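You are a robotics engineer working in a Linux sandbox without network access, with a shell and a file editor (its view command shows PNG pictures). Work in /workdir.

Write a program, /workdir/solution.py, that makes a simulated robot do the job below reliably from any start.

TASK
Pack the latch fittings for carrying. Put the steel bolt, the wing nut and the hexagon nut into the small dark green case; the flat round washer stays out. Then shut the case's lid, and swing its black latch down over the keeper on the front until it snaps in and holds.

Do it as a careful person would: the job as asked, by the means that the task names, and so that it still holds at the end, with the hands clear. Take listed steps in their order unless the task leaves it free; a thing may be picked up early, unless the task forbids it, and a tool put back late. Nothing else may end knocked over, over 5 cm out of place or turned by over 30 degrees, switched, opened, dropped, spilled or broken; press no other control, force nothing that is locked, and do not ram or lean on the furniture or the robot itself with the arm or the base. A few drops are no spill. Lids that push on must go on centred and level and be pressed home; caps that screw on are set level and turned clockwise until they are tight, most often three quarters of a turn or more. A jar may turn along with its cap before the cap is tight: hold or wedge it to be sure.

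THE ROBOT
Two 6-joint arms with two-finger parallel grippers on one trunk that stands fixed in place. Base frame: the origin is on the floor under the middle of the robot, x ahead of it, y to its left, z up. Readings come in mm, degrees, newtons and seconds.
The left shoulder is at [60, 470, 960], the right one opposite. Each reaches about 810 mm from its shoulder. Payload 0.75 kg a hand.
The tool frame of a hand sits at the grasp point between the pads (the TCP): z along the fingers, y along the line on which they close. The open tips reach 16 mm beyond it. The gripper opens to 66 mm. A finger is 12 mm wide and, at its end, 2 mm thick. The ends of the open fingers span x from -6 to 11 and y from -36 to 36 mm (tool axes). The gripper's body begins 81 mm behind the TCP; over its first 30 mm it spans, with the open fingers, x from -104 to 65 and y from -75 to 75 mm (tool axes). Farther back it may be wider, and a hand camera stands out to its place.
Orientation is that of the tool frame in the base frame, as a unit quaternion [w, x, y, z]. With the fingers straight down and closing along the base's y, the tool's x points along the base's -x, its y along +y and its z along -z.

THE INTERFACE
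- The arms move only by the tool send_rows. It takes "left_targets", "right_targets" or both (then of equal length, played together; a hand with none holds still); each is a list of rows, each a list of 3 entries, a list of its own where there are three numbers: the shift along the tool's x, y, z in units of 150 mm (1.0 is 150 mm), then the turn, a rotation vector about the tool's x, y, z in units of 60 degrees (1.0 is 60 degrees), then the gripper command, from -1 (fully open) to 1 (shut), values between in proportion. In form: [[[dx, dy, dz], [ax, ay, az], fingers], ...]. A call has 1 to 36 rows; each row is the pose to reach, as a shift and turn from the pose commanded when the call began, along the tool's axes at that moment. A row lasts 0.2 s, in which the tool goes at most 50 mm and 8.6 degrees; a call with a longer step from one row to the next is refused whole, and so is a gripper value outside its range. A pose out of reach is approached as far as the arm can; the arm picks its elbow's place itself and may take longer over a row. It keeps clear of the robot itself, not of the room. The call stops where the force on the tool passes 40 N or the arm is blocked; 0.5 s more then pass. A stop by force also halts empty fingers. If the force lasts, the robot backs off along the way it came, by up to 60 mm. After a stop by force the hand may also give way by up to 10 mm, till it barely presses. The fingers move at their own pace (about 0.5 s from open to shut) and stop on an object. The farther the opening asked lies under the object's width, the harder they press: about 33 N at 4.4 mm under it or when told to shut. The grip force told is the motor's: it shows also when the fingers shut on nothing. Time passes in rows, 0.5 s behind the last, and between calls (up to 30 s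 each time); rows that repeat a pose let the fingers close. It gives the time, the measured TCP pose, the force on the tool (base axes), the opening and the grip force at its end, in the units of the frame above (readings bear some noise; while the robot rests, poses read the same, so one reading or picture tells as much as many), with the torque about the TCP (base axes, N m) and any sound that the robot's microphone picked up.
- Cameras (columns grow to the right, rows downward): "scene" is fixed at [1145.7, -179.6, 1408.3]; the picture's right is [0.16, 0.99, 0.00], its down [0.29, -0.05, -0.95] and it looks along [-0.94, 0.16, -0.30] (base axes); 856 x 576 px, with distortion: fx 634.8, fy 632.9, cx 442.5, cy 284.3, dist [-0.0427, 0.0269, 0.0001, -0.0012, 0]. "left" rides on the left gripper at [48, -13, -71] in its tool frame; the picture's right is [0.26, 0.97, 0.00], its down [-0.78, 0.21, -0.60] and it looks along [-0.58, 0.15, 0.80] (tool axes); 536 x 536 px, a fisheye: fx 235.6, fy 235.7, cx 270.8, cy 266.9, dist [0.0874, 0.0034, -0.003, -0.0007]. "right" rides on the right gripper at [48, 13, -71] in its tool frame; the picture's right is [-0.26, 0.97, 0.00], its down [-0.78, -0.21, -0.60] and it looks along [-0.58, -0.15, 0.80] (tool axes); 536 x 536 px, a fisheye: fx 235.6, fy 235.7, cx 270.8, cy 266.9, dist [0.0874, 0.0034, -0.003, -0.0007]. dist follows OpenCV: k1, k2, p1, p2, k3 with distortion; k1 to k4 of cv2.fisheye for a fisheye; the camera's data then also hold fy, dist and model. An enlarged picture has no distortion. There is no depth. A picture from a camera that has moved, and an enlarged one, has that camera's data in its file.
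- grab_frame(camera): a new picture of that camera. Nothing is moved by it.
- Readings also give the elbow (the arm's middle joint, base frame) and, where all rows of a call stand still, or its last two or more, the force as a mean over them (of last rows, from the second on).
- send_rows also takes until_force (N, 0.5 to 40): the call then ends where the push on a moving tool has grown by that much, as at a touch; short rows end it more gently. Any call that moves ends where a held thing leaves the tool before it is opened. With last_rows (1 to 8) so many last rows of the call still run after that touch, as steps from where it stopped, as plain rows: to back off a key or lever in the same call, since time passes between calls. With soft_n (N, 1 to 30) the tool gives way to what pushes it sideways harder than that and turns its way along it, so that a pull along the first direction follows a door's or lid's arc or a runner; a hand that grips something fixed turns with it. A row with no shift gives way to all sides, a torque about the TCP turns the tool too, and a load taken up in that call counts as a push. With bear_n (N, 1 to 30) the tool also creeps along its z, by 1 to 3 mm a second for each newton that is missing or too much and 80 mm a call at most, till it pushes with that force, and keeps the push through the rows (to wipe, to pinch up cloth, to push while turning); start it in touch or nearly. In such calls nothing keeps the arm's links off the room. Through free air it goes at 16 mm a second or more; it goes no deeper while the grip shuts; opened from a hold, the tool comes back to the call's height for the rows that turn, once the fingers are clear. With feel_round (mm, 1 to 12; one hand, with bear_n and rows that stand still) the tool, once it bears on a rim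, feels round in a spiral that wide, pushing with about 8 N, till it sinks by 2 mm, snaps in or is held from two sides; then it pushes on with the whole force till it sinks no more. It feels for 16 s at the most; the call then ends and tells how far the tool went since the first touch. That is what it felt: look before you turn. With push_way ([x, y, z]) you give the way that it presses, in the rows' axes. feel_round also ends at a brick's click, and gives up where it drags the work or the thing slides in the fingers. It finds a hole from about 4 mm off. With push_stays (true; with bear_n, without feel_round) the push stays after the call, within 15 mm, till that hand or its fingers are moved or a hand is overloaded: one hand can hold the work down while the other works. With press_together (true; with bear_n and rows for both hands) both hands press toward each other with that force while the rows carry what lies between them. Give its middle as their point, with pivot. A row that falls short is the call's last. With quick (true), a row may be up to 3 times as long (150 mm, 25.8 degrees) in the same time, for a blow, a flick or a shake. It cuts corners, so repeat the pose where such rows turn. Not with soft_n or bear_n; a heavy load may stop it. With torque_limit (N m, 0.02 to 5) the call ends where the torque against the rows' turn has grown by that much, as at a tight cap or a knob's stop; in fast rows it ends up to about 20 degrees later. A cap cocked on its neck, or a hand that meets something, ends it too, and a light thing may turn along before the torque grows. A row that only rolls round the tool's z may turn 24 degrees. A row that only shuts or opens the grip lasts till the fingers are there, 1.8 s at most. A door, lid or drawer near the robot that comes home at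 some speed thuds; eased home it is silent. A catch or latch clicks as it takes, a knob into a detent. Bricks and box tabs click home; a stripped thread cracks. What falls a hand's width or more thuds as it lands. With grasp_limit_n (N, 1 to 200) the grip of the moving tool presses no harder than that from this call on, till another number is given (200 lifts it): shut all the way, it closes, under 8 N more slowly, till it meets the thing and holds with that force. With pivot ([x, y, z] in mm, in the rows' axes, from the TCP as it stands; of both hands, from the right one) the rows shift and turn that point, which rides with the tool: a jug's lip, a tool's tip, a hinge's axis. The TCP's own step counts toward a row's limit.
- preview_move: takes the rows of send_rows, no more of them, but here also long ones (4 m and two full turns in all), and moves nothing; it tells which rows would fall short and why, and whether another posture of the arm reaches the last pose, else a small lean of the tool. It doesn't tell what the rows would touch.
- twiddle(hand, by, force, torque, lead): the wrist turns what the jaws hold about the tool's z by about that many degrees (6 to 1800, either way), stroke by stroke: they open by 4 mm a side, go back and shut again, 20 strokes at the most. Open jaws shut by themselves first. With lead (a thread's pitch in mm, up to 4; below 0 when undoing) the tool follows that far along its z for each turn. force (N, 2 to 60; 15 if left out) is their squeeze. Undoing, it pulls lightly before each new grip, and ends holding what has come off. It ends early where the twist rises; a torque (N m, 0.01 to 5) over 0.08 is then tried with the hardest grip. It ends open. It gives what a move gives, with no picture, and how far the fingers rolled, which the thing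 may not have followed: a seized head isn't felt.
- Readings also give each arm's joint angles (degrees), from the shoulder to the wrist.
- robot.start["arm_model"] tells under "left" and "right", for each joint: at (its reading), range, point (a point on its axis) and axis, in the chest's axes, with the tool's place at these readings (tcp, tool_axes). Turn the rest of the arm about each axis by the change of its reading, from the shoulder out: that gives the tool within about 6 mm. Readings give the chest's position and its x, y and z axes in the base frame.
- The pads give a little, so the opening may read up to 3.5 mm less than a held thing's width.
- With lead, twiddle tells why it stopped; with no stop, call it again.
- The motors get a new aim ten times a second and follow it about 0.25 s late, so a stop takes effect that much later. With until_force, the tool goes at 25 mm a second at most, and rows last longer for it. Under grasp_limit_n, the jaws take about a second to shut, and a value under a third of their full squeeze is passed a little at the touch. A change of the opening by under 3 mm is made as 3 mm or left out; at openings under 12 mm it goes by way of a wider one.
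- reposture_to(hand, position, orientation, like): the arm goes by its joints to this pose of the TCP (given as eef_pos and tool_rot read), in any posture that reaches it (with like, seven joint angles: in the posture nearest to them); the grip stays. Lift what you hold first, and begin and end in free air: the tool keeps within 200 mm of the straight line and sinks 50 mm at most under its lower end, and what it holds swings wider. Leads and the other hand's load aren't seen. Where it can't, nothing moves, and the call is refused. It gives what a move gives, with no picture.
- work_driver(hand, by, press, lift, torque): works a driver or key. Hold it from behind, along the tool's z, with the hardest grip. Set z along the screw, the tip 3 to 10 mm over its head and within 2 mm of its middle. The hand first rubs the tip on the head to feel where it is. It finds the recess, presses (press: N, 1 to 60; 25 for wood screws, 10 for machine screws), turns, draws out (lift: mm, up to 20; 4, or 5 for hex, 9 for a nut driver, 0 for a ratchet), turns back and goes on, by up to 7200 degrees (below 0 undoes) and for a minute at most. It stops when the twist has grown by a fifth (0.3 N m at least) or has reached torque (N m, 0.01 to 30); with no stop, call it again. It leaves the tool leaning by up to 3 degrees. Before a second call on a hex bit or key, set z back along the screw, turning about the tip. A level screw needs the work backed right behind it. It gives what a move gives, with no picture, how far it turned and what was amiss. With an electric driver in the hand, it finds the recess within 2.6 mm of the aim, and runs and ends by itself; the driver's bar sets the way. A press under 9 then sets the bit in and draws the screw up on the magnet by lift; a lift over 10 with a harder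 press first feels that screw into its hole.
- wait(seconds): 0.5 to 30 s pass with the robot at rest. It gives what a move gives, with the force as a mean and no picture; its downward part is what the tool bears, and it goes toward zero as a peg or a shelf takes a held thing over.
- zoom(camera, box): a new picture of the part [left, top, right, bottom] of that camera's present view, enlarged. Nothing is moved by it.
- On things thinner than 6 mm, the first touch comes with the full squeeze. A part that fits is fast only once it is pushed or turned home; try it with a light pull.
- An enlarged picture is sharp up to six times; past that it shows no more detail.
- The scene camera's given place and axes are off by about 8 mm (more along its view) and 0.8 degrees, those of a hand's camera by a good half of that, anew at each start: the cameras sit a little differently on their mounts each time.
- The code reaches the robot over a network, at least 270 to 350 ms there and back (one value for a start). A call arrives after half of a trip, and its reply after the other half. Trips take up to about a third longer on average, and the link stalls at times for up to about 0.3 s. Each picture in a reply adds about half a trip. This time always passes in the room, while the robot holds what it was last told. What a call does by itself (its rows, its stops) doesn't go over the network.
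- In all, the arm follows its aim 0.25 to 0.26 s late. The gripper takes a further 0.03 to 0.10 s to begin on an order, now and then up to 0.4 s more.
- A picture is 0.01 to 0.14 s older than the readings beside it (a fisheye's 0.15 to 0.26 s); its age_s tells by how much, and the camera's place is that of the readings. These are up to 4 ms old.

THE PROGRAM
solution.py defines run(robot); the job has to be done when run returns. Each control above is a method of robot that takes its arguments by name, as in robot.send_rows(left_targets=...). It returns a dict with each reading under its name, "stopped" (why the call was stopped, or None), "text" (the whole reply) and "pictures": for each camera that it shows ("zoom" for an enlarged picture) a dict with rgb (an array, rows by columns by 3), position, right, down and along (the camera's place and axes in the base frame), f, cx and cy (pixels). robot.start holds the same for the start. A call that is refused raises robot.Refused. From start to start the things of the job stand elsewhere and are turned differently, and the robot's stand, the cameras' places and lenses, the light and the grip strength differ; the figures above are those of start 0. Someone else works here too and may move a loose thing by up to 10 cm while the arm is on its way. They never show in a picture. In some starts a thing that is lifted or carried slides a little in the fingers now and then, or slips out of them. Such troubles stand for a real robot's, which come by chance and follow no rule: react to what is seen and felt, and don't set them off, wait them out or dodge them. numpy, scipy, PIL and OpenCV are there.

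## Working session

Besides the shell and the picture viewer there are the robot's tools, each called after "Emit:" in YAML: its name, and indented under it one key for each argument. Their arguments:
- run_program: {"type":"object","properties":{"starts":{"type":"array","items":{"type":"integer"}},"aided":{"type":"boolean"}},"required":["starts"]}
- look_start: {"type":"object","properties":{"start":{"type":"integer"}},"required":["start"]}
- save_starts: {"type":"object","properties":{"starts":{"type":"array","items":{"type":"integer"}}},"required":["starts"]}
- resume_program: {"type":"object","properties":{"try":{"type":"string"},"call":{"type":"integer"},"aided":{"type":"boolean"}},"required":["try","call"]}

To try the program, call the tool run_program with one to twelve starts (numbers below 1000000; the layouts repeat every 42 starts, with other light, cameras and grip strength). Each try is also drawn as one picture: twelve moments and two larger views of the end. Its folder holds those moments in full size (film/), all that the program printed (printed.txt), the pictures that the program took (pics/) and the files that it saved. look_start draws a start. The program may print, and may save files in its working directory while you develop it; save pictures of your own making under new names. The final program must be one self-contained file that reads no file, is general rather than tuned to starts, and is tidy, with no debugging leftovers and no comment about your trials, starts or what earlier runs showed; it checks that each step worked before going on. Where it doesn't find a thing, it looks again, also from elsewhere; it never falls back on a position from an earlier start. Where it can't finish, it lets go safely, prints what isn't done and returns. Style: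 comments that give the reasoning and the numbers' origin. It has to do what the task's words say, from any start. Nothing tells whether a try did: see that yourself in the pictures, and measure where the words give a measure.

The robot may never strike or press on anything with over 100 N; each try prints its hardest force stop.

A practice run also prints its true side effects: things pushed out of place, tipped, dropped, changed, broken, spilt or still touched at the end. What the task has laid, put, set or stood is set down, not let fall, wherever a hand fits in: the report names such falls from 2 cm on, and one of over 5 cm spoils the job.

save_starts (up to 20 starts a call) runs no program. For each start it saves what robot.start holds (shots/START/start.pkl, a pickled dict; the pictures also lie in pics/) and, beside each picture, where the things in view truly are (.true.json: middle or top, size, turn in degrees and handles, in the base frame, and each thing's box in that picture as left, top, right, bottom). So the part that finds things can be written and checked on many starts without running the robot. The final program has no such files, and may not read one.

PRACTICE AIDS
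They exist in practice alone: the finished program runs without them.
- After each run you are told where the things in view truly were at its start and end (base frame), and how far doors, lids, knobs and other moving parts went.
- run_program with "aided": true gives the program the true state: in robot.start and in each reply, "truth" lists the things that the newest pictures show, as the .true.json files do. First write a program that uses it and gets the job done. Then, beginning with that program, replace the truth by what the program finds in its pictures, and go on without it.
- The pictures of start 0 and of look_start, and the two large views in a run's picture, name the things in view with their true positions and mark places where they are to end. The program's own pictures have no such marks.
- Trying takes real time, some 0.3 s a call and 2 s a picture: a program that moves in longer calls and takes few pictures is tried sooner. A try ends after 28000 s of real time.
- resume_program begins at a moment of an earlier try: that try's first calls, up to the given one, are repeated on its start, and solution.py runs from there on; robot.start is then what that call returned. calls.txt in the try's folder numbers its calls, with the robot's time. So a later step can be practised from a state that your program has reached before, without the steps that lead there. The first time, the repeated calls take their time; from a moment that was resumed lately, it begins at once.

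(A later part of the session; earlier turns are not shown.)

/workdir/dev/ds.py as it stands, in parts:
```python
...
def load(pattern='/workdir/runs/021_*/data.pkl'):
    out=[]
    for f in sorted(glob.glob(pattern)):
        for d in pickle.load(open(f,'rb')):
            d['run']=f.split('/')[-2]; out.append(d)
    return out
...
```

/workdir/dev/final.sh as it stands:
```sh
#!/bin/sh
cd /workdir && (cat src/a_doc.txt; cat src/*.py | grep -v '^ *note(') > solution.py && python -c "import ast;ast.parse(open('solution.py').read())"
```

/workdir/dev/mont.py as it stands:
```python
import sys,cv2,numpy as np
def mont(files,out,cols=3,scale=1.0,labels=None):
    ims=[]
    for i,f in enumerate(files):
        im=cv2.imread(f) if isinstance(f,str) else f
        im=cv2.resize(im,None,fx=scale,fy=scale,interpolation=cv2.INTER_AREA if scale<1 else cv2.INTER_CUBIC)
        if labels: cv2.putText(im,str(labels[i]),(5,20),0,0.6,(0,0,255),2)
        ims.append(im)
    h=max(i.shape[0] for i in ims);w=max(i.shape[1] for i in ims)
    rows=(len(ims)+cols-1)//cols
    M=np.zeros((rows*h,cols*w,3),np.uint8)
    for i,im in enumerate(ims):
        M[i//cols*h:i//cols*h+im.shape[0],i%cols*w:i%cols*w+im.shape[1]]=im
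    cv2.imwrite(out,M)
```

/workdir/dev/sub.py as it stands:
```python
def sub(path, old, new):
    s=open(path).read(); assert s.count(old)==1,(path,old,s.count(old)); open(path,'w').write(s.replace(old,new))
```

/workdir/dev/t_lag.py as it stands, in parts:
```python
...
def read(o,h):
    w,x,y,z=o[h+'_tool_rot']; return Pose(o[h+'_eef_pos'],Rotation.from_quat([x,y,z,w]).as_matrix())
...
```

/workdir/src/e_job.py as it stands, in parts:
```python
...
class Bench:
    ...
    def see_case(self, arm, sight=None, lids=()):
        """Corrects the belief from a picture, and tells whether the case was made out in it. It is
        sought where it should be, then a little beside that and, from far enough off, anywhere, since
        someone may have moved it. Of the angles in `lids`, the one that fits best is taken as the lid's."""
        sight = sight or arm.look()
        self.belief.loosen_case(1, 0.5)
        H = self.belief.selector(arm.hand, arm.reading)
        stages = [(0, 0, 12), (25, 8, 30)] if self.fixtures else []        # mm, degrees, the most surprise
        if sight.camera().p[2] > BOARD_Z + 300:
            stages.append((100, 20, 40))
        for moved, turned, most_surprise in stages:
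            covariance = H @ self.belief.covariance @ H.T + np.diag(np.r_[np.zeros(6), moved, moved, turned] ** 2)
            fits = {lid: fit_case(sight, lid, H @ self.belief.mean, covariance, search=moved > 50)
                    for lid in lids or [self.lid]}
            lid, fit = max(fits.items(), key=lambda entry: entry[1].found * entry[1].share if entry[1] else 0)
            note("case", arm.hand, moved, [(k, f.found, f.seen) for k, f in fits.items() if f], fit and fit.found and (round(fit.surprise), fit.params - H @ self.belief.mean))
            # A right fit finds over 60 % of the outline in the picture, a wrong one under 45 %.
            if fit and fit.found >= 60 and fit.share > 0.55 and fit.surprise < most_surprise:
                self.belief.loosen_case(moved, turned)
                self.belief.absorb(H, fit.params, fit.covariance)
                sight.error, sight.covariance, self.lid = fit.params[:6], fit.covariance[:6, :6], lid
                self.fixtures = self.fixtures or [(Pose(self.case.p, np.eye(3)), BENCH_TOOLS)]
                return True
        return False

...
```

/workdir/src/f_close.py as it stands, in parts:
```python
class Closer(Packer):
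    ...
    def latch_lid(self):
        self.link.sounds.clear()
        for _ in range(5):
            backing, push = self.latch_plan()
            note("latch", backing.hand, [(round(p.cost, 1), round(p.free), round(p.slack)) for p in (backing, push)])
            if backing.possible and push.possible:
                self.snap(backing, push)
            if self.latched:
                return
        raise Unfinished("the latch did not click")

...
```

```bash
cd /workdir && cat > dev/t_sur.py <<'EOF'
import glob,re,pickle,numpy as np
rows=[]
for d in sorted(glob.glob('/workdir/runs/03[3-8]_start*')+glob.glob('/workdir/runs/05[6-9]_start*')):
    try: t=open(d+'/notes.txt').read(); log=pickle.load(open(d+'/log.pkl','rb'))
    except: continue
    last=None; lasthand=None
    for m in re.finditer(r'\[(\d+) p\d+\] case (\w+) (\d+) \[(.*?)\] \((\d+), array\(\[([^\]]*)\]',t):
        c=int(m[1]); T=[x for x in log[c][2].get('truth') or [] if x['name']=='small case']
        if not T: continue
        p=np.array(T[0]['centre'][:2]+[T[0]['yaw']*1.5]); 
        if m[3]!='0': continue
        f=max(eval(m[4]),key=lambda e:e[1]**2/max(e[2],1)); 
        if last is not None: rows.append((d[-14:],c,m[2],int(m[5]),np.linalg.norm(p-last),f[1]/max(f[2],1),f[1]))
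        last=p
S=np.array([r[3:] for r in rows]); good=(S[:,2]>0.55)&(S[:,3]>=60)
for lo,hi in ((0,4),(4,12),(12,20),(20,35),(35,200)):
    m=(S[:,1]>=lo)&(S[:,1]<hi); print(lo,hi,m.sum(),'share ok',(m&good).sum(),np.histogram(S[m&good,0],[0,4,8,12,16,20,25,30,50,1000])[0])
for r in rows:
    if r[4]<4 and r[3]>=12 and r[5]>0.55: print(r[:4],end='; ')
print()
for r in rows:
    if r[4]>20 and r[3]<30 and r[5]>0.55: print(r[:4],round(r[4]),end='; ')
EOF
python dev/t_sur.py
```

```text
Traceback (most recent call last):
  File "/workdir/dev/t_sur.py", line 12, in <module>
    f=max(eval(m[4]),key=lambda e:e[1]**2/max(e[2],1));
  File "/workdir/dev/t_sur.py", line 12, in <lambda>
    f=max(eval(m[4]),key=lambda e:e[1]**2/max(e[2],1));
                                  ~^^^
TypeError: 'float' object is not subscriptable
```

```bash
cd /workdir && sed -i "s/eval(m\[4\])/eval('['+m[4]+']')/" dev/t_sur.py && python dev/t_sur.py
```

```text
0 4 939 share ok 887 [722 127  24  10   4   0   0   0   0]
4 12 11 share ok 11 [0 2 1 0 2 3 2 1 0]
12 20 5 share ok 3 [0 0 0 0 0 0 1 2 0]
20 35 8 share ok 8 [8 0 0 0 0 0 0 0 0]
35 200 53 share ok 53 [53  0  0  0  0  0  0  0  0]
('ns/033_start14', 98, 'right', 12); ('ns/033_start15', 35, 'left', 19); ('uns/033_start5', 112, 'right', 17); ('ns/034_start27', 30, 'left', 18); ('ns/034_start29', 55, 'right', 14); ('ns/034_start36', 97, 'right', 18); ('uns/035_start0', 113, 'left', 12); ('ns/035_start25', 95, 'left', 16); ('ns/035_start58', 84, 'left', 13); ('s/056_start105', 37, 'right', 13); ('s/056_start181', 85, 'right', 12); ('s/056_start181', 136, 'right', 12); ('s/057_start307', 106, 'right', 14); ('s/057_start307', 118, 'left', 15); ('s/057_start307', 124, 'right', 13); ('s/057_start307', 130, 'left', 12); ('s/057_start307', 136, 'right',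 14); 
('ns/033_start11', 45, 'left', 1) 104; ('ns/033_start11', 91, 'left', 1) 91; ('ns/033_start15', 62, 'right', 0) 68; ('ns/033_start15', 110, 'right', 1) 52; ('ns/033_start18', 45, 'left', 0) 73; ('ns/033_start18', 109, 'left', 2) 57; ('uns/033_start2', 44, 'left', 1) 79; ('uns/033_start2', 89, 'right', 1) 63; ('ns/033_start20', 31, 'right', 0) 86; ('ns/033_start20', 112, 'right', 1) 67; ('ns/033_start24', 44, 'left', 0) 88; ('ns/033_start24', 118, 'left', 2) 76; ('ns/034_start27', 45, 'left', 1) 50; ('ns/034_start27', 128, 'left', 1) 33; ('ns/034_start28', 44, 'left', 0) 88; ('ns/034_start28', 88, 'right', 1) 71; ('ns/034_start29', 45, 'left', 0) 96; ('ns/034_start29', 93, 'right', 1) 80; ('ns/034_start35', 44, 'left', 0) 71; ('ns/034_start35', 100, 'left', 1) 56; ('ns/034_start37', 63, 'right', 1) 67; ('ns/034_start37', 110, 'right', 1) 50; ('ns/034_start38', 46, 'left', 1) 164; ('ns/034_start38', 112, 'left', 1) 145; ('ns/034_start39', 60, 'right', 0) 82; ('ns/034_start39', 107, 'right', 1) 67; ('ns/034_start40', 47, 'left', 0) 77; ('ns/034_start40', 120, 'right', 0) 62; ('uns/035_start3', 44, 'right', 0) 84; ('uns/035_start3', 87, 'left', 0) 71; ('uns/035_start3', 380, 'right', 1) 33; ('ns/036_start15', 103, 'right', 0) 64; ('ns/036_start15', 154, 'right', 1) 48; ('ns/036_start23', 59, 'left', 0) 77; ('ns/036_start23', 111, 'right', 1) 61; ('ns/036_start25', 74, 'right', 0) 74; ('ns/036_start25', 159, 'right', 1) 56; ('/038_start1009', 45, 'left', 0) 78; ('/038_start1009', 100, 'left', 1) 63; ('/038_start1030', 32, 'right', 0) 121; ('/038_start1030', 63, 'left', 1) 45; ('/038_start1030', 116, 'right', 1) 64; ('s/056_start105', 73, 'right', 1) 178; ('s/056_start105', 121, 'right', 1) 157; ('s/056_start106', 29, 'right', 1) 122; ('s/056_start106', 64, 'left', 1) 55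; ('s/056_start106', 115, 'right', 1) 56; ('s/056_start122', 43, 'left', 0) 162; ('s/056_start122', 87, 'left', 1) 145; ('ns/056_start85', 57, 'left', 1) 102; ('ns/056_start85', 107, 'left', 2) 86; ('ns/056_start87', 33, 'right', 0) 83; ('ns/056_start87', 62, 'right', 1) 74; ('ns/056_start87', 87, 'left', 3) 78; ('ns/056_start87', 117, 'right', 1) 77; ('/057_start1021', 131, 'right', 1) 25; ('s/057_start223', 151, 'right', 1) 25; ('s/057_start265', 106, 'right', 1) 26; ('s/057_start307', 101, 'right', 1) 24; ('s/057_start349', 115, 'right', 1) 25; ('ns/057_start97', 98, 'right', 2) 26; 
```

```bash
cd /workdir && python - <<'EOF'
import sys; sys.path.insert(0,'/workdir/dev')
from sub import sub
sub('src/e_job.py','''        stages = [(0, 0, 12), (25, 8, 30)] if self.fixtures else []        # mm, degrees, the most surprise
''','''        # Each stage: mm, degrees and the most surprise. The arm's own error makes a surprise of up to 20.
        stages = [(0, 0, 22), (25, 8, 30)] if self.fixtures else []
''')
sub('src/f_close.py','''        self.link.sounds.clear()
        for _ in range(5):
''','''        self.link.sounds.clear()
        for _ in range(8):
''')
EOF
grep -B6 -A6 thud runs/056_start181/notes.txt | sed 's/array//g' | cut -c1-170
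```

```text
[132 p75]    TRUE nut [499.0, -213.0, 1030.0] -> [519.0, -213.0, 929.0] 47.0 0
[132 p75] case right 0 [(105.0, 164, 181)] (3, ([-0.7,  0.6,  2.4, -0.3,  0. ,  0.2, -0.3, -0.2, -0.3]))
[133 p76] inside [('nut', False, 6.3, ([43.9,  0.9])), ('wing nut', False, 5.7, ([ 4.9, 12.1])), ('bolt', False, 4.0, ([  2. , -22.9]))]
[133 p76] sweep right 0.3 36 14 [ 14.4   7.7 -25.4   4.9]
[136 p77] case right 0 [(105.0, 232, 288)] (12, ([-3. ,  2.1,  0.6,  1.1, -1.8,  0.5, -1.1, -1.2, -0.9]))
[138 p78] case right 0 [(105.0, 126, 154)] (1, ([ 0.9, -0.2, -1.4,  0.2,  0. ,  0.2, -0.3,  0.1,  0.2]))
[141 p78]    REPLY None ['heard: thud']
[143 p79] case right 0 [(0, 109, 151), (105.0, 78, 220)] (4, ([-1.4,  3.3, -0.8,  0.6,  0.3,  1. ,  0. , -0.9,  0.6]))
[143 p79] latch right [(0.1, 36, 6), (2.3, 19, 8)]
[145 p80] case right 0 [(0, 142, 205)] (3, ([ 2. , -4. ,  2.6, -0. , -0.1,  0.3, -0.5,  0.1,  0.3]))
[149 p81] case left 0 [(0, 207, 239)] (4, ([-5.9, -3.7,  0.2, -0.2, -1. ,  0.1,  2.6,  2.5, -0.1]))
[151 p82] case left 0 [(0, 128, 171)] (0, ([ 0. , -0. ,  1. ,  0. ,  0. ,  0. , -0.1,  0.1,  0. ]))
[154 p82]   squeeze 0 (([-74.,  -4.,  53.]), ([  7., -22.,  -9.])) (([58., -1., 85.]), ([-4., -1., -5.])) [481.0, -212.0, 958.0] -92.0 t0 lid -0.0 latch 5.5
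```

```bash
cd /workdir && cat > dev/t_thud.py <<'EOF'
import glob,pickle,sys,numpy as np
out=[]
for d in sorted(glob.glob('/workdir/runs/03[3-8]_start*')+glob.glob('/workdir/runs/05[6-9]_start*')+glob.glob('/workdir/runs/06*_start*')):
    try: log=pickle.load(open(d+'/log.pkl','rb'))
    except: continue
    prev=105
    for c,(n,kw,o) in enumerate(log):
        T={t['name']:t for t in o.get('truth') or []}
        if n=='send_rows' and 'small case lid' in T:
            a=T['small case lid']['now']
            if prev>60 and a<60:
                out.append((round(a,1),d.split('/')[-1],'THUD' if any('thud' in str(log[k][2].get('heard')) for k in (c,c+1,c+2)) else '')); break
            prev=a
print(sorted(out))
EOF
python dev/t_thud.py
```

```text
[(5.0, '034_start31', ''), (5.7, '036_start58', ''), (5.8, '035_start0', ''), (6.3, '036_start15', ''), (6.4, '034_start38', ''), (6.4, '034_start39', ''), (6.7, '035_start10', ''), (6.8, '056_start84', ''), (6.9, '033_start15', ''), (6.9, '033_start18', ''), (7.0, '033_start16', ''), (7.0, '034_start35', ''), (7.0, '035_start25', 'THUD'), (7.0, '056_start122', ''), (7.1, '033_start2', ''), (7.1, '034_start27', ''), (7.1, '034_start28', ''), (7.2, '034_start37', ''), (7.2, '056_start85', ''), (7.3, '033_start20', ''), (7.3, '038_start1030', ''), (7.5, '033_start24', ''), (7.6, '033_start14', ''), (7.9, '034_start36', ''), (7.9, '038_start1009', ''), (8.0, '034_start29', ''), (8.0, '036_start23', 'THUD'), (8.1, '033_start11', ''), (8.1, '034_start40', ''), (8.2, '056_start93', ''), (8.3, '033_start6', ''), (8.3, '035_start23', ''), (8.3, '036_start25', ''), (8.4, '033_start12', ''), (8.4, '033_start7', ''), (8.4, '038_start1021', ''), (8.4, '056_start87', ''), (8.5, '057_start1021', ''), (8.6, '033_start5', ''), (8.6, '056_start106',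 ''), (8.6, '057_start349', ''), (8.6, '057_start97', ''), (8.9, '034_start30', 'THUD'), (8.9, '034_start51', ''), (8.9, '056_start88', ''), (9.1, '057_start223', ''), (9.2, '056_start181', 'THUD'), (9.2, '056_start97', ''), (9.2, '057_start307', ''), (9.3, '056_start105', ''), (9.4, '057_start265', ''), (9.6, '056_start139', ''), (9.9, '056_start223', '')]
```

```bash
cd /workdir && python - <<'EOF'
import sys; sys.path.insert(0,'/workdir/dev')
from sub import sub
sub('src/a_doc.txt','''3. Lid: one hand leads it down by the open latch and eases it home. A picture tells that it is shut.
''','''3. Lid: one hand leads it down by the open latch and eases it home. A picture tells that it is shut.
   A case far to one side is first turned a little toward the hand that will press the latch.
''')
EOF
dev/final.sh && cp solution.py dev/final_v2.py && grep -n "note(\|REC\|truth" solution.py; wc -l solution.py; awk 'length>130' solution.py | wc -l; python -m pyflakes solution.py 2>&1 | head
```

```text
1898 solution.py
0
python3.13: No module named pyflakes
```

Emit:
run_program:
  starts: [2016,2019,2021,2024,2029,2033,2036,2038,2041,2047,2051,2054]

```text
start 2016: the program ran to its end; ended at 345 s after 105 calls; force stops 0; side effects: none; picture: runs/058_start2016/film.png
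truly, at the start (base frame, mm): bolt middle [360.0, 289.0, 930.0], turned 89.0 degrees; small case middle [405.0, 66.0, 958.0], turned -84.0 degrees; wing nut middle [292.0, -53.0, 931.0], turned 144.0 degrees; nut middle [473.0, 324.0, 925.0], turned 71.0 degrees; small case lid middle [507.0, 77.0, 1054.0], turned to 105.0 degrees (shut 0.0, open 105.0); small case latch middle [526.0, 79.0, 1139.0], turned to 80.0 degrees (shut 0.0, open 80.0); glue spreader middle [575.0, 655.0, 1021.0], turned -65.0 degrees; used sanding disc middle [535.0, 505.0, 851.0], turned -90.0 degrees; grinder pad middle [535.0, 505.0, 844.0], turned to 0.0 degrees (shut 0.0, open 360.0); cut-off glue bottle middle [575.0, 655.0, 885.0], turned -90.0 degrees
truly, at the end (base frame, mm): bolt middle [399.0, 81.0, 934.0], turned -176.0 degrees; small case middle [414.0, 64.0, 958.0], turned -85.0 degrees; wing nut middle [413.0, 54.0, 935.0], turned 2.0 degrees; nut middle [446.0, 67.0, 929.0], turned -115.0 degrees; small case lid middle [419.0, 65.0, 1015.0], turned to -0.0 degrees (shut 0.0, open 105.0); small case latch middle [346.0, 58.0, 987.0], turned to -0.0 degrees (shut 0.0, open 80.0); glue spreader middle [575.0, 655.0, 1021.0], turned -65.0 degrees; used sanding disc middle [535.0, 505.0, 851.0], turned -90.0 degrees; grinder pad middle [535.0, 505.0, 844.0], turned to 0.0 degrees (shut 0.0, open 360.0); cut-off glue bottle middle [575.0, 655.0, 885.0], turned -90.0 degrees
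truly, parts that move: small case lid turns from 0 (shut) to 105 (open) degrees: 105 at the start, -0 to 105 on the way, -0 at the end; small case latch turns from 0 (shut) to 80 (open) degrees: 80 at the start, -0 to 80 on the way, -0 at the end; grinder pad turns from 0 (shut) to 360 (open) degrees: 0 at the start, 0 to 0 on the way, 0 at the end

start 2019: the program ran to its end; ended at 425 s after 139 calls; force stops 0; side effects: none; picture: runs/058_start2019/film.png
truly, at the start (base frame, mm): bolt middle [421.0, 170.0, 930.0], turned 46.0 degrees; small case middle [472.0, -43.0, 958.0], turned -91.0 degrees; wing nut middle [524.0, -256.0, 931.0], turned 85.0 degrees; nut middle [603.0, 152.0, 925.0], turned 17.0 degrees; small case lid middle [575.0, -45.0, 1054.0], turned to 105.0 degrees (shut 0.0, open 105.0); small case latch middle [593.0, -45.0, 1139.0], turned to 80.0 degrees (shut 0.0, open 80.0); glue spreader middle [575.0, 555.0, 1021.0], turned -65.0 degrees; used sanding disc middle [535.0, 405.0, 851.0], turned -90.0 degrees; grinder pad middle [535.0, 405.0, 844.0], turned to 0.0 degrees (shut 0.0, open 360.0); cut-off glue bottle middle [575.0, 555.0, 885.0], turned -90.0 degrees; laminate chip middle [390.0, -365.0, 751.0], turned -30.0 degrees; laminate chip middle [475.0, 485.0, 751.0], turned -65.0 degrees
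truly, at the end (base frame, mm): bolt middle [470.0, -69.0, 933.0], turned 170.0 degrees; small case middle [473.0, -30.0, 958.0], turned -89.0 degrees; wing nut middle [454.0, 16.0, 930.0], turned -125.0 degrees; nut middle [497.0, 12.0, 929.0], turned -106.0 degrees; small case lid middle [478.0, -30.0, 1015.0], turned to -0.0 degrees (shut 0.0, open 105.0); small case latch middle [405.0, -31.0, 987.0], turned to -0.0 degrees (shut 0.0, open 80.0); glue spreader middle [575.0, 555.0, 1021.0], turned -65.0 degrees; cut-off glue bottle middle [575.0, 555.0, 885.0], turned -90.0 degrees; washer middle [501.0, -210.0, 922.0], turned -90.0 degrees; laminate chip middle [390.0, -365.0, 751.0], turned -30.0 degrees
truly, parts that move: small case lid turns from 0 (shut) to 105 (open) degrees: 105 at the start, -0 to 105 on the way, -0 at the end; small case latch turns from 0 (shut) to 80 (open) degrees: 80 at the start, -0 to 80 on the way, -0 at the end; grinder pad turns from 0 (shut) to 360 (open) degrees: 0 at the start, 0 to 0 on the way, 0 at the end

start 2021: the program ran to its end; ended at 395 s after 130 calls; force stops 0; side effects: none; picture: runs/058_start2021/film.png
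truly, at the start (base frame, mm): bolt middle [312.0, 253.0, 930.0], turned 85.0 degrees; small case middle [435.0, 0.0, 958.0], turned -90.0 degrees; wing nut middle [348.0, -149.0, 931.0], turned 19.0 degrees; nut middle [566.0, 186.0, 925.0], turned 56.0 degrees; small case lid middle [538.0, 0.0, 1054.0], turned to 105.0 degrees (shut 0.0, open 105.0); small case latch middle [556.0, 0.0, 1139.0], turned to 80.0 degrees (shut 0.0, open 80.0); glue spreader middle [575.0, 605.0, 1021.0], turned -65.0 degrees; used sanding disc middle [535.0, 455.0, 851.0], turned -90.0 degrees; grinder pad middle [535.0, 455.0, 844.0], turned to 0.0 degrees (shut 0.0, open 360.0); cut-off glue bottle middle [575.0, 605.0, 885.0], turned -90.0 degrees; washer middle [500.0, -160.0, 922.0], turned -90.0 degrees; laminate chip middle [390.0, -315.0, 751.0], turned -30.0 degrees; laminate chip middle [475.0, 535.0, 751.0], turned -65.0 degrees
truly, at the end (base frame, mm): bolt middle [426.0, 3.0, 932.0], turned -178.0 degrees; small case middle [443.0, -4.0, 958.0], turned -90.0 degrees; nut middle [487.0, 2.0, 933.0], turned -174.0 degrees; small case lid middle [448.0, -4.0, 1015.0], turned to -0.0 degrees (shut 0.0, open 105.0); small case latch middle [375.0, -5.0, 987.0], turned to -0.0 degrees (shut 0.0, open 80.0); used sanding disc middle [535.0, 455.0, 851.0], turned -90.0 degrees; grinder pad middle [535.0, 455.0, 844.0], turned to 0.0 degrees (shut 0.0, open 360.0); cut-off glue bottle middle [575.0, 605.0, 885.0], turned -90.0 degrees; washer middle [500.0, -160.0, 922.0], turned -90.0 degrees; laminate chip middle [390.0, -315.0, 751.0], turned -30.0 degrees
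truly, parts that move: small case lid turns from 0 (shut) to 105 (open) degrees: 105 at the start, -0 to 105 on the way, -0 at the end; small case latch turns from 0 (shut) to 80 (open) degrees: 80 at the start, -0 to 80 on the way, -0 at the end; grinder pad turns from 0 (shut) to 360 (open) degrees: 0 at the start, 0 to 0 on the way, 0 at the end

start 2024: the program ran to its end; ended at 436 s after 144 calls; force stops 0; side effects: none; picture: runs/058_start2024/film.png
truly, at the start (base frame, mm): bolt middle [398.0, 199.0, 930.0], turned 74.0 degrees; small case middle [488.0, 61.0, 958.0], turned -91.0 degrees; wing nut middle [325.0, -173.0, 931.0], turned 168.0 degrees; nut middle [394.0, 144.0, 925.0], turned 71.0 degrees; small case lid middle [591.0, 59.0, 1054.0], turned to 105.0 degrees (shut 0.0, open 105.0); small case latch middle [609.0, 58.0, 1139.0], turned to 80.0 degrees (shut 0.0, open 80.0); glue spreader middle [575.0, 655.0, 1021.0], turned -65.0 degrees; used sanding disc middle [535.0, 505.0, 851.0], turned -90.0 degrees; grinder pad middle [535.0, 505.0, 844.0], turned to 0.0 degrees (shut 0.0, open 360.0); cut-off glue bottle middle [575.0, 655.0, 885.0], turned -90.0 degrees
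truly, at the end (base frame, mm): small case middle [478.0, 46.0, 958.0], turned -92.0 degrees; small case lid middle [483.0, 45.0, 1015.0], turned to -0.0 degrees (shut 0.0, open 105.0); small case latch middle [410.0, 48.0, 987.0], turned to -0.0 degrees (shut 0.0, open 80.0)
truly, parts that move: small case lid turns from 0 (shut) to 105 (open) degrees: 105 at the start, -0 to 105 on the way, -0 at the end; small case latch turns from 0 (shut) to 80 (open) degrees: 80 at the start, -0 to 80 on the way, -0 at the end; grinder pad turns from 0 (shut) to 360 (open) degrees: 0 at the start, 0 to 0 on the way, 0 at the end

start 2029: the program ran to its end; ended at 424 s after 144 calls; force stops 0; side effects: none; picture: runs/058_start2029/film.png
truly, at the start (base frame, mm): bolt middle [256.0, 72.0, 930.0], turned 147.0 degrees; small case middle [475.0, -212.0, 958.0], turned -92.0 degrees; wing nut middle [242.0, -279.0, 931.0], turned 27.0 degrees; nut middle [352.0, 60.0, 925.0], turned -42.0 degrees; small case lid middle [578.0, -216.0, 1054.0], turned to 105.0 degrees (shut 0.0, open 105.0); small case latch middle [596.0, -217.0, 1139.0], turned to 80.0 degrees (shut 0.0, open 80.0); glue spreader middle [525.0, 405.0, 1021.0], turned -65.0 degrees; washer middle [450.0, -360.0, 922.0], turned -90.0 degrees; cut-off glue bottle middle [525.0, 405.0, 885.0], turned -90.0 degrees; laminate chip middle [340.0, -515.0, 751.0], turned -30.0 degrees; used sanding disc middle [485.0, 255.0, 851.0], turned -90.0 degrees; grinder pad middle [485.0, 255.0, 844.0], turned to 0.0 degrees (shut 0.0, open 360.0); laminate chip middle [440.0, 425.0, 751.0], turned 30.0 degrees; laminate chip middle [425.0, 335.0, 751.0], turned -65.0 degrees; staple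 gun lever middle [523.0, 742.0, 878.0], turned to -0.0 degrees (shut 0.0, open 24.0)
truly, at the end (base frame, mm): small case middle [471.0, -207.0, 958.0], turned -107.0 degrees; small case lid middle [475.0, -209.0, 1015.0], turned to -0.0 degrees (shut 0.0, open 105.0); small case latch middle [406.0, -187.0, 987.0], turned to -0.0 degrees (shut 0.0, open 80.0); glue spreader middle [525.0, 405.0, 1021.0], turned -65.0 degrees; washer middle [450.0, -360.0, 922.0], turned -90.0 degrees; cut-off glue bottle middle [525.0, 405.0, 885.0], turned -90.0 degrees; laminate chip middle [340.0, -515.0, 751.0], turned -30.0 degrees; used sanding disc middle [485.0, 255.0, 851.0], turned -90.0 degrees; grinder pad middle [485.0, 255.0, 844.0], turned to 0.0 degrees (shut 0.0, open 360.0); staple gun lever middle [523.0, 742.0, 878.0], turned to -0.0 degrees (shut 0.0, open 24.0)
truly, parts that move: small case lid turns from 0 (shut) to 105 (open) degrees: 105 at the start, -0 to 105 on the way, -0 at the end; small case latch turns from 0 (shut) to 80 (open) degrees: 80 at the start, -0 to 80 on the way, -0 at the end; grinder pad turns from 0 (shut) to 360 (open) degrees: 0 at the start, 0 to 0 on the way, 0 at the end; staple gun lever turns from 0 (shut) to 24 (open) degrees: -0 at the start, -0 to -0 on the way, -0 at the end; grinder switch slides from 0 (shut) to 11 (open) mm: 0 at the start, 0 to 0 on the way, 0 at the end

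start 2033: the program ran to its end; ended at 425 s after 143 calls; force stops 1, the hardest at 48 N; side effects: none; picture: runs/058_start2033/film.png
truly, at the start (base frame, mm): bolt middle [365.0, 275.0, 930.0], turned -3.0 degrees; small case middle [406.0, 60.0, 958.0], turned -88.0 degrees; wing nut middle [465.0, -86.0, 931.0], turned 16.0 degrees; nut middle [495.0, 201.0, 925.0], turned -74.0 degrees; small case lid middle [509.0, 63.0, 1054.0], turned to 105.0 degrees (shut 0.0, open 105.0); small case latch middle [527.0, 63.0, 1139.0], turned to 80.0 degrees (shut 0.0, open 80.0); glue spreader middle [575.0, 655.0, 1021.0], turned -65.0 degrees; used sanding disc middle [535.0, 505.0, 851.0], turned -90.0 degrees; grinder pad middle [535.0, 505.0, 844.0], turned to 0.0 degrees (shut 0.0, open 360.0); cut-off glue bottle middle [575.0, 655.0, 885.0], turned -90.0 degrees
truly, at the end (base frame, mm): bolt middle [417.0, 35.0, 934.0], turned 17.0 degrees; small case middle [397.0, 43.0, 958.0], turned -81.0 degrees; wing nut middle [429.0, 79.0, 931.0], turned -171.0 degrees; nut middle [393.0, 55.0, 929.0], turned 67.0 degrees; small case lid middle [402.0, 44.0, 1015.0], turned to -0.0 degrees (shut 0.0, open 105.0); small case latch middle [330.0, 32.0, 987.0], turned to -0.0 degrees (shut 0.0, open 80.0); laminate chip middle [390.0, -265.0, 751.0], turned -30.0 degrees
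truly, parts that move: small case lid turns from 0 (shut) to 105 (open) degrees: 105 at the start, -0 to 105 on the way, -0 at the end; small case latch turns from 0 (shut) to 80 (open) degrees: 80 at the start, -0 to 80 on the way, -0 at the end; grinder pad turns from 0 (shut) to 360 (open) degrees: 0 at the start, 0 to 0 on the way, 0 at the end

start 2036: the program ran to its end; ended at 456 s after 150 calls; force stops 0; side effects: none; picture: runs/058_start2036/film.png
truly, at the start (base frame, mm): bolt middle [391.0, 220.0, 930.0], turned 55.0 degrees; small case middle [451.0, -17.0, 958.0], turned -88.0 degrees; wing nut middle [315.0, -251.0, 931.0], turned 131.0 degrees; nut middle [545.0, 120.0, 925.0], turned -146.0 degrees; small case lid middle [554.0, -13.0, 1054.0], turned to 105.0 degrees (shut 0.0, open 105.0); small case latch middle [572.0, -13.0, 1139.0], turned to 80.0 degrees (shut 0.0, open 80.0); glue spreader middle [575.0, 555.0, 1021.0], turned -65.0 degrees; used sanding disc middle [535.0, 405.0, 851.0], turned -90.0 degrees; grinder pad middle [535.0, 405.0, 844.0], turned to 0.0 degrees (shut 0.0, open 360.0); cut-off glue bottle middle [575.0, 555.0, 885.0], turned -90.0 degrees; washer middle [500.0, -210.0, 922.0], turned -90.0 degrees; laminate chip middle [390.0, -365.0, 751.0], turned -30.0 degrees; laminate chip middle [475.0, 485.0, 751.0], turned -65.0 degrees
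truly, at the end (base frame, mm): bolt middle [445.0, -37.0, 930.0], turned 55.0 degrees; small case middle [443.0, -12.0, 958.0], turned -87.0 degrees; wing nut middle [473.0, -14.0, 936.0], turned -12.0 degrees; nut middle [437.0, -6.0, 929.0], turned -56.0 degrees; small case lid middle [448.0, -12.0, 1015.0], turned to -0.0 degrees (shut 0.0, open 105.0); small case latch middle [375.0, -16.0, 987.0], turned to -0.0 degrees (shut 0.0, open 80.0); washer middle [500.0, -210.0, 922.0], turned -90.0 degrees; laminate chip middle [390.0, -365.0, 751.0], turned -30.0 degrees
truly, parts that move: small case lid turns from 0 (shut) to 105 (open) degrees: 105 at the start, -0 to 105 on the way, -0 at the end; small case latch turns from 0 (shut) to 80 (open) degrees: 80 at the start, -0 to 80 on the way, -0 at the end; grinder pad turns from 0 (shut) to 360 (open) degrees: 0 at the start, 0 to 0 on the way, 0 at the end

start 2038: the program ran to its end; ended at 630 s after 240 calls; force stops 0; side effects: none; picture: runs/058_start2038/film.png
truly, at the start (base frame, mm): bolt middle [541.0, 174.0, 930.0], turned 42.0 degrees; small case middle [456.0, -83.0, 958.0], turned -94.0 degrees; wing nut middle [639.0, -202.0, 931.0], turned 122.0 degrees; nut middle [675.0, 222.0, 925.0], turned -177.0 degrees; small case lid middle [559.0, -91.0, 1054.0], turned to 105.0 degrees (shut 0.0, open 105.0); small case latch middle [577.0, -92.0, 1139.0], turned to 80.0 degrees (shut 0.0, open 80.0); glue spreader middle [675.0, 555.0, 1021.0], turned -65.0 degrees
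truly, at the end (base frame, mm): bolt middle [478.0, -55.0, 933.0], turned 1.0 degrees; small case middle [464.0, -75.0, 958.0], turned -95.0 degrees; wing nut middle [498.0, -91.0, 935.0], turned -12.0 degrees; nut middle [512.0, -71.0, 933.0], turned -5.0 degrees; small case lid middle [469.0, -76.0, 1015.0], turned to -0.0 degrees (shut 0.0, open 105.0); small case latch middle [397.0, -69.0, 987.0], turned to -0.0 degrees (shut 0.0, open 80.0); glue spreader middle [675.0, 555.0, 1021.0], turned -65.0 degrees
truly, parts that move: small case lid turns from 0 (shut) to 105 (open) degrees: 105 at the start, -0 to 105 on the way, -0 at the end; small case latch turns from 0 (shut) to 80 (open) degrees: 80 at the start, -0 to 80 on the way, -0 at the end; grinder pad turns from 0 (shut) to 360 (open) degrees: 0 at the start, 0 to 0 on the way, 0 at the end

start 2041: the program ran to its end; ended at 423 s after 141 calls; force stops 0; side effects: none; picture: runs/058_start2041/film.png
truly, at the start (base frame, mm): bolt middle [292.0, 135.0, 930.0], turned -6.0 degrees; small case middle [379.0, -4.0, 958.0], turned -82.0 degrees; wing nut middle [351.0, -123.0, 931.0], turned -36.0 degrees; nut middle [366.0, 163.0, 925.0], turned 111.0 degrees; small case lid middle [481.0, 10.0, 1054.0], turned to 105.0 degrees (shut 0.0, open 105.0); small case latch middle [499.0, 13.0, 1139.0], turned to 80.0 degrees (shut 0.0, open 80.0); glue spreader middle [575.0, 555.0, 1021.0], turned -65.0 degrees; used sanding disc middle [535.0, 405.0, 851.0], turned -90.0 degrees; grinder pad middle [535.0, 405.0, 844.0], turned to 0.0 degrees (shut 0.0, open 360.0); cut-off glue bottle middle [575.0, 555.0, 885.0], turned -90.0 degrees; laminate chip middle [390.0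, -365.0, 751.0], turned -30.0 degrees; laminate chip middle [475.0, 485.0, 751.0], turned -65.0 degrees
truly, at the end (base frame, mm): small case middle [385.0, -8.0, 958.0], turned -82.0 degrees; small case lid middle [390.0, -7.0, 1015.0], turned to -0.0 degrees (shut 0.0, open 105.0); small case latch middle [317.0, -17.0, 987.0], turned to -0.0 degrees (shut 0.0, open 80.0); glue spreader middle [575.0, 555.0, 1021.0], turned -65.0 degrees; used sanding disc middle [535.0, 405.0, 851.0], turned -90.0 degrees; grinder pad middle [535.0, 405.0, 844.0], turned to 0.0 degrees (shut 0.0, open 360.0); washer middle [500.0, -210.0, 922.0], turned -90.0 degrees; cut-off glue bottle middle [575.0, 555.0, 885.0], turned -90.0 degrees; laminate chip middle [390.0, -365.0, 751.0], turned -30.0 degrees
truly, parts that move: small case lid turns from 0 (shut) to 105 (open) degrees: 105 at the start, -0 to 105 on the way, -0 at the end; small case latch turns from 0 (shut) to 80 (open) degrees: 80 at the start, -0 to 80 on the way, -0 at the end; grinder pad turns from 0 (shut) to 360 (open) degrees: 0 at the start, 0 to 0 on the way, 0 at the end; grinder switch slides from 0 (shut) to 11 (open) mm: 0 at the start, 0 to 0 on the way, 0 at the end

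start 2047: the program ran to its end; ended at 348 s after 104 calls; force stops 0; side effects: none; picture: runs/058_start2047/film.png
truly, at the start (base frame, mm): bolt middle [303.0, 200.0, 930.0], turned -147.0 degrees; small case middle [375.0, 24.0, 958.0], turned -95.0 degrees; wing nut middle [360.0, -177.0, 931.0], turned -85.0 degrees; nut middle [488.0, 116.0, 925.0], turned 175.0 degrees; small case lid middle [477.0, 15.0, 1054.0], turned to 105.0 degrees (shut 0.0, open 105.0); small case latch middle [496.0, 13.0, 1139.0], turned to 80.0 degrees (shut 0.0, open 80.0); glue spreader middle [575.0, 605.0, 1021.0], turned -65.0 degrees; used sanding disc middle [535.0, 455.0, 851.0], turned -90.0 degrees; grinder pad middle [535.0, 455.0, 844.0], turned to 0.0 degrees (shut 0.0, open 360.0); cut-off glue bottle middle [575.0, 605.0, 885.0], turned -90.0 degrees; laminate chip middle [390.0, -315.0, 751.0], turned -30.0 degrees; laminate chip middle [475.0, 535.0, 751.0], turned -65.0 degrees
truly, at the end (base frame, mm): bolt middle [378.0, 56.0, 932.0], turned 177.0 degrees; small case middle [381.0, 27.0, 958.0], turned -94.0 degrees; wing nut middle [408.0, 19.0, 935.0], turned 1.0 degrees; nut middle [374.0, 33.0, 929.0], turned -65.0 degrees; small case lid middle [386.0, 27.0, 1015.0], turned to -0.0 degrees (shut 0.0, open 105.0); small case latch middle [313.0, 32.0, 987.0], turned to -0.0 degrees (shut 0.0, open 80.0); glue spreader middle [575.0, 605.0, 1021.0], turned -65.0 degrees; used sanding disc middle [535.0, 455.0, 851.0], turned -90.0 degrees; cut-off glue bottle middle [575.0, 605.0, 885.0], turned -90.0 degrees; washer middle [500.0, -160.0, 922.0], turned -90.0 degrees; laminate chip middle [390.0, -315.0, 751.0], turned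 -30.0 degrees
truly, parts that move: small case lid turns from 0 (shut) to 105 (open) degrees: 105 at the start, -0 to 105 on the way, -0 at the end; small case latch turns from 0 (shut) to 80 (open) degrees: 80 at the start, -0 to 80 on the way, -0 at the end; grinder pad turns from 0 (shut) to 360 (open) degrees: 0 at the start, 0 to 0 on the way, 0 at the end

start 2051: the program ran to its end; ended at 486 s after 156 calls; force stops 0; side effects: none; picture: runs/058_start2051/film.png
truly, at the start (base frame, mm): bolt middle [388.0, 264.0, 930.0], turned -88.0 degrees; small case middle [435.0, 50.0, 958.0], turned -90.0 degrees; wing nut middle [529.0, -116.0, 931.0], turned -77.0 degrees; nut middle [630.0, 212.0, 925.0], turned -16.0 degrees; small case lid middle [538.0, 50.0, 1054.0], turned to 105.0 degrees (shut 0.0, open 105.0); small case latch middle [556.0, 50.0, 1139.0], turned to 80.0 degrees (shut 0.0, open 80.0); glue spreader middle [575.0, 655.0, 1021.0], turned -65.0 degrees; used sanding disc middle [535.0, 505.0, 851.0], turned -90.0 degrees; grinder pad middle [535.0, 505.0, 844.0], turned to 0.0 degrees (shut 0.0, open 360.0); cut-off glue bottle middle [575.0, 655.0, 885.0], turned -90.0 degrees
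truly, at the end (base frame, mm): bolt middle [446.0, 51.0, 934.0], turned -3.0 degrees; small case middle [433.0, 35.0, 958.0], turned -92.0 degrees; wing nut middle [445.0, 15.0, 935.0], turned 175.0 degrees; nut middle [478.0, 28.0, 929.0], turned 154.0 degrees; small case lid middle [438.0, 35.0, 1015.0], turned to -0.0 degrees (shut 0.0, open 105.0); small case latch middle [365.0, 38.0, 987.0], turned to -0.0 degrees (shut 0.0, open 80.0); used sanding disc middle [535.0, 505.0, 851.0], turned -90.0 degrees; grinder pad middle [535.0, 505.0, 844.0], turned to 0.0 degrees (shut 0.0, open 360.0)
truly, parts that move: small case lid turns from 0 (shut) to 105 (open) degrees: 105 at the start, -0 to 105 on the way, -0 at the end; small case latch turns from 0 (shut) to 80 (open) degrees: 80 at the start, -0 to 80 on the way, -0 at the end; grinder pad turns from 0 (shut) to 360 (open) degrees: 0 at the start, 0 to 0 on the way, 0 at the end

start 2054: the program ran to its end; ended at 414 s after 127 calls; force stops 0; side effects: none; picture: runs/058_start2054/film.png
truly, at the start (base frame, mm): bolt middle [326.0, 214.0, 930.0], turned -55.0 degrees; small case middle [492.0, 83.0, 958.0], turned -99.0 degrees; wing nut middle [324.0, -182.0, 931.0], turned 8.0 degrees; nut middle [443.0, 307.0, 925.0], turned 125.0 degrees; small case lid middle [594.0, 66.0, 1054.0], turned to 105.0 degrees (shut 0.0, open 105.0); small case latch middle [612.0, 63.0, 1139.0], turned to 80.0 degrees (shut 0.0, open 80.0); glue spreader middle [575.0, 655.0, 1021.0], turned -65.0 degrees; used sanding disc middle [535.0, 505.0, 851.0], turned -90.0 degrees; grinder pad middle [535.0, 505.0, 844.0], turned to 0.0 degrees (shut 0.0, open 360.0); cut-off glue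 bottle middle [575.0, 655.0, 885.0], turned -90.0 degrees
truly, at the end (base frame, mm): bolt middle [499.0, 95.0, 933.0], turned 162.0 degrees; small case middle [486.0, 82.0, 958.0], turned -105.0 degrees; wing nut middle [475.0, 50.0, 935.0], turned -49.0 degrees; nut middle [500.0, 68.0, 929.0], turned -33.0 degrees; small case lid middle [490.0, 81.0, 1015.0], turned to -0.0 degrees (shut 0.0, open 105.0); small case latch middle [420.0, 100.0, 987.0], turned to -0.0 degrees (shut 0.0, open 80.0); glue spreader middle [575.0, 655.0, 1021.0], turned -65.0 degrees; cut-off glue bottle middle [575.0, 655.0, 885.0], turned -90.0 degrees
truly, parts that move: small case lid turns from 0 (shut) to 105 (open) degrees: 105 at the start, -0 to 105 on the way, -0 at the end; small case latch turns from 0 (shut) to 80 (open) degrees: 80 at the start, -0 to 80 on the way, -0 at the end; grinder pad turns from 0 (shut) to 360 (open) degrees: 0 at the start, 0 to 0 on the way, 0 at the end
```

```bash
cd /workdir && cat > dev/inside.py <<'EOF'
import sys,glob,cv2,numpy as np
sys.path.insert(0,'/workdir/dev')
from mont import mont
ims=[];labels=[]
for d in sorted(glob.glob(f'/workdir/runs/{sys.argv[1]}_*')):
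    best=None
    for f in sorted(glob.glob(d+'/pics/*_zoom.png')):
        im=cv2.imread(f).astype(float)+4; c=im[150:-150,150:-150]
        if (c[...,1]/c[...,2]>1.2).mean()>0.6 and (im[...,1]/im[...,2]>1.2).mean()>0.5: best=f
    im=cv2.imread(best); im=np.clip(255*(im/255.)**0.7,0,255).astype(np.uint8)
    ims.append(cv2.resize(im[50:-50,50:-50],(320,320),interpolation=cv2.INTER_AREA)); labels.append(d.split('start')[-1])
    p=open(d+'/printed.txt').read().strip()
    if p: print(d,p)
mont(ims,'/workdir/dev/m0.png',4,1.0,labels)
EOF
python dev/inside.py 058
```

```text
(no output)
```

View /workdir/dev/m0.png

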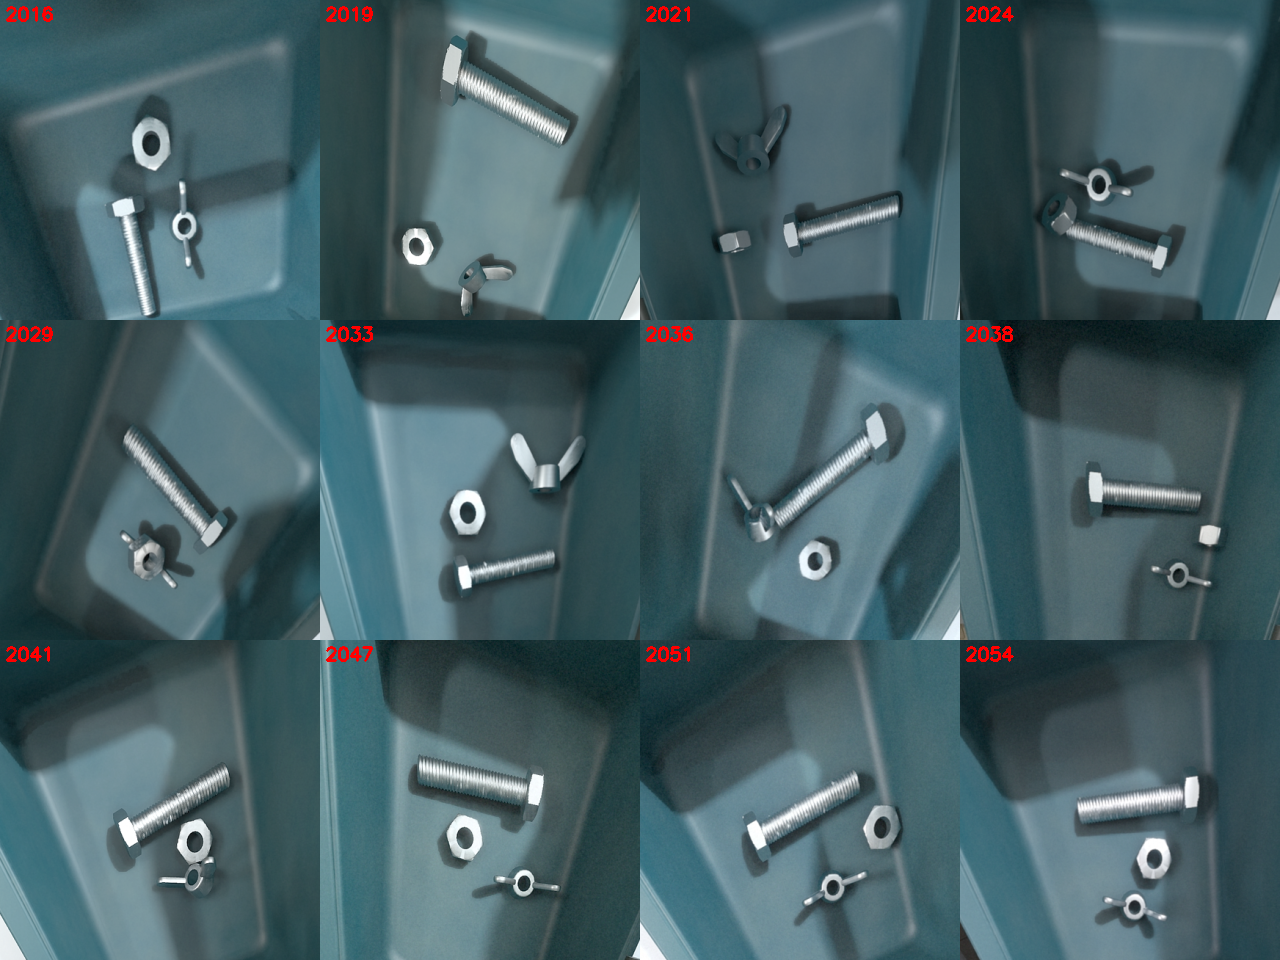

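```bash
cd /workdir && cmp solution.py dev/final_v2.py && echo same && wc -l solution.py && ls -d runs/058_* && for d in runs/058_*; do echo $d $(wc -l < $d/calls.txt) $(wc -c < $d/printed.txt); done; ls runs/058_*2033*; grep -n -i "force\|stop" runs/058_*2033*/calls.txt | head -20
```

```text
same
1898 solution.py
runs/058_start2016
runs/058_start2019
runs/058_start2021
runs/058_start2024
runs/058_start2029
runs/058_start2033
runs/058_start2036
runs/058_start2038
runs/058_start2041
runs/058_start2047
runs/058_start2051
runs/058_start2054
runs/058_start2016 105 0
runs/058_start2019 139 0
runs/058_start2021 130 0
runs/058_start2024 144 0
runs/058_start2029 144 0
runs/058_start2033 143 0
runs/058_start2036 150 0
runs/058_start2038 240 0
runs/058_start2041 141 0
runs/058_start2047 104 0
runs/058_start2051 156 0
runs/058_start2054 127 0
calls.txt
film
film.png
pics
printed.txt
solution.py
```

```bash
cd /workdir && sed -n 1,80p solution.py; grep -n -i "truth\|start 0\|trial\|earlier run\|open(\|imwrite\|pickle\|np.load\|debug" solution.py
```

```text
"""Packs the bolt, the wing nut and the hexagon nut into the small case, shuts its lid and latches it.

The arms are soft and their readings lie some millimetres and degrees off, so every touch is prepared
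by a close look with the hand's own camera, in which a model's edges are fitted to the picture.

1. Survey: each hand looks over its half of the board and finds the case and the fittings. The washer
   is recognised too, so that it is neither taken for a nut nor pushed away.
2. Packing: a fitting is looked at again from close by, pinched with the fingertips on the board and set
   down on the case's floor. Where no hand reaches both, the case is slid nearer and later slid back.
   A look into the case, and over the board for whatever doesn't show there, checks the result.
3. Lid: one hand leads it down by the open latch and eases it home. A picture tells that it is shut.
   A case far to one side is first turned a little toward the hand that will press the latch.
4. Latch: one hand backs the light case, the other swings the latch down and presses until it clicks.
"""
import cv2
import numpy as np
from scipy.ndimage import maximum_filter
from scipy.spatial import ConvexHull
from scipy.spatial.transform import Rotation

# ---------------------------------------------------------------------------
# Frames and shapes. Lengths are in mm, angles in degrees.
# ---------------------------------------------------------------------------

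BOARD_Z = 921.0     # top of the white work board; each look corrects the hand's height over it
UP = np.array([0.0, 0.0, 1.0])


def turn(vector):
    return cv2.Rodrigues(np.radians(np.asarray(vector, float)))[0]


def turn_between(start, end):
    """The rotation vector (base axes) that takes one orientation to another."""
    return Rotation.from_matrix(end @ start.T).as_rotvec(degrees=True)


def yaw_of(R):
    return np.degrees(np.arctan2(R[1, 0], R[0, 0]))


def unit(v):
    v = np.asarray(v, float)
    return v / (np.linalg.norm(v, axis=-1, keepdims=True) + 1e-12)


def wrap(angle, period=360.0):
    return (angle + period / 2) % period - period / 2


class Pose:
    """A rigid frame: origin p, axes R (as columns)."""

    def __init__(self, p, R):
        self.p, self.R = np.array(p, float), np.array(R, float)

    @staticmethod
    def on_board(place):
        """The frame of a thing that stands on the board at (x, y, yaw)."""
        return Pose([place[0], place[1], BOARD_Z], turn([0, 0, place[2]]))

    def __matmul__(self, other):
        return Pose(self.out(other.p), self.R @ other.R)

    def inverse(self):
        return Pose(-self.p @ self.R, self.R.T)

    def out(self, points):
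        return np.asarray(points, float) @ self.R.T + self.p

    def into(self, points):
        return (np.asarray(points, float) - self.p) @ self.R

    def shifted(self, shift):
        return Pose(self.p + shift, self.R)

    def nudged(self, twist):
        """Shifted by twist[:3] and turned about its own origin by twist[3:]."""
        return Pose(self.p + twist[:3], turn(twist[3:6]) @ self.R)
```

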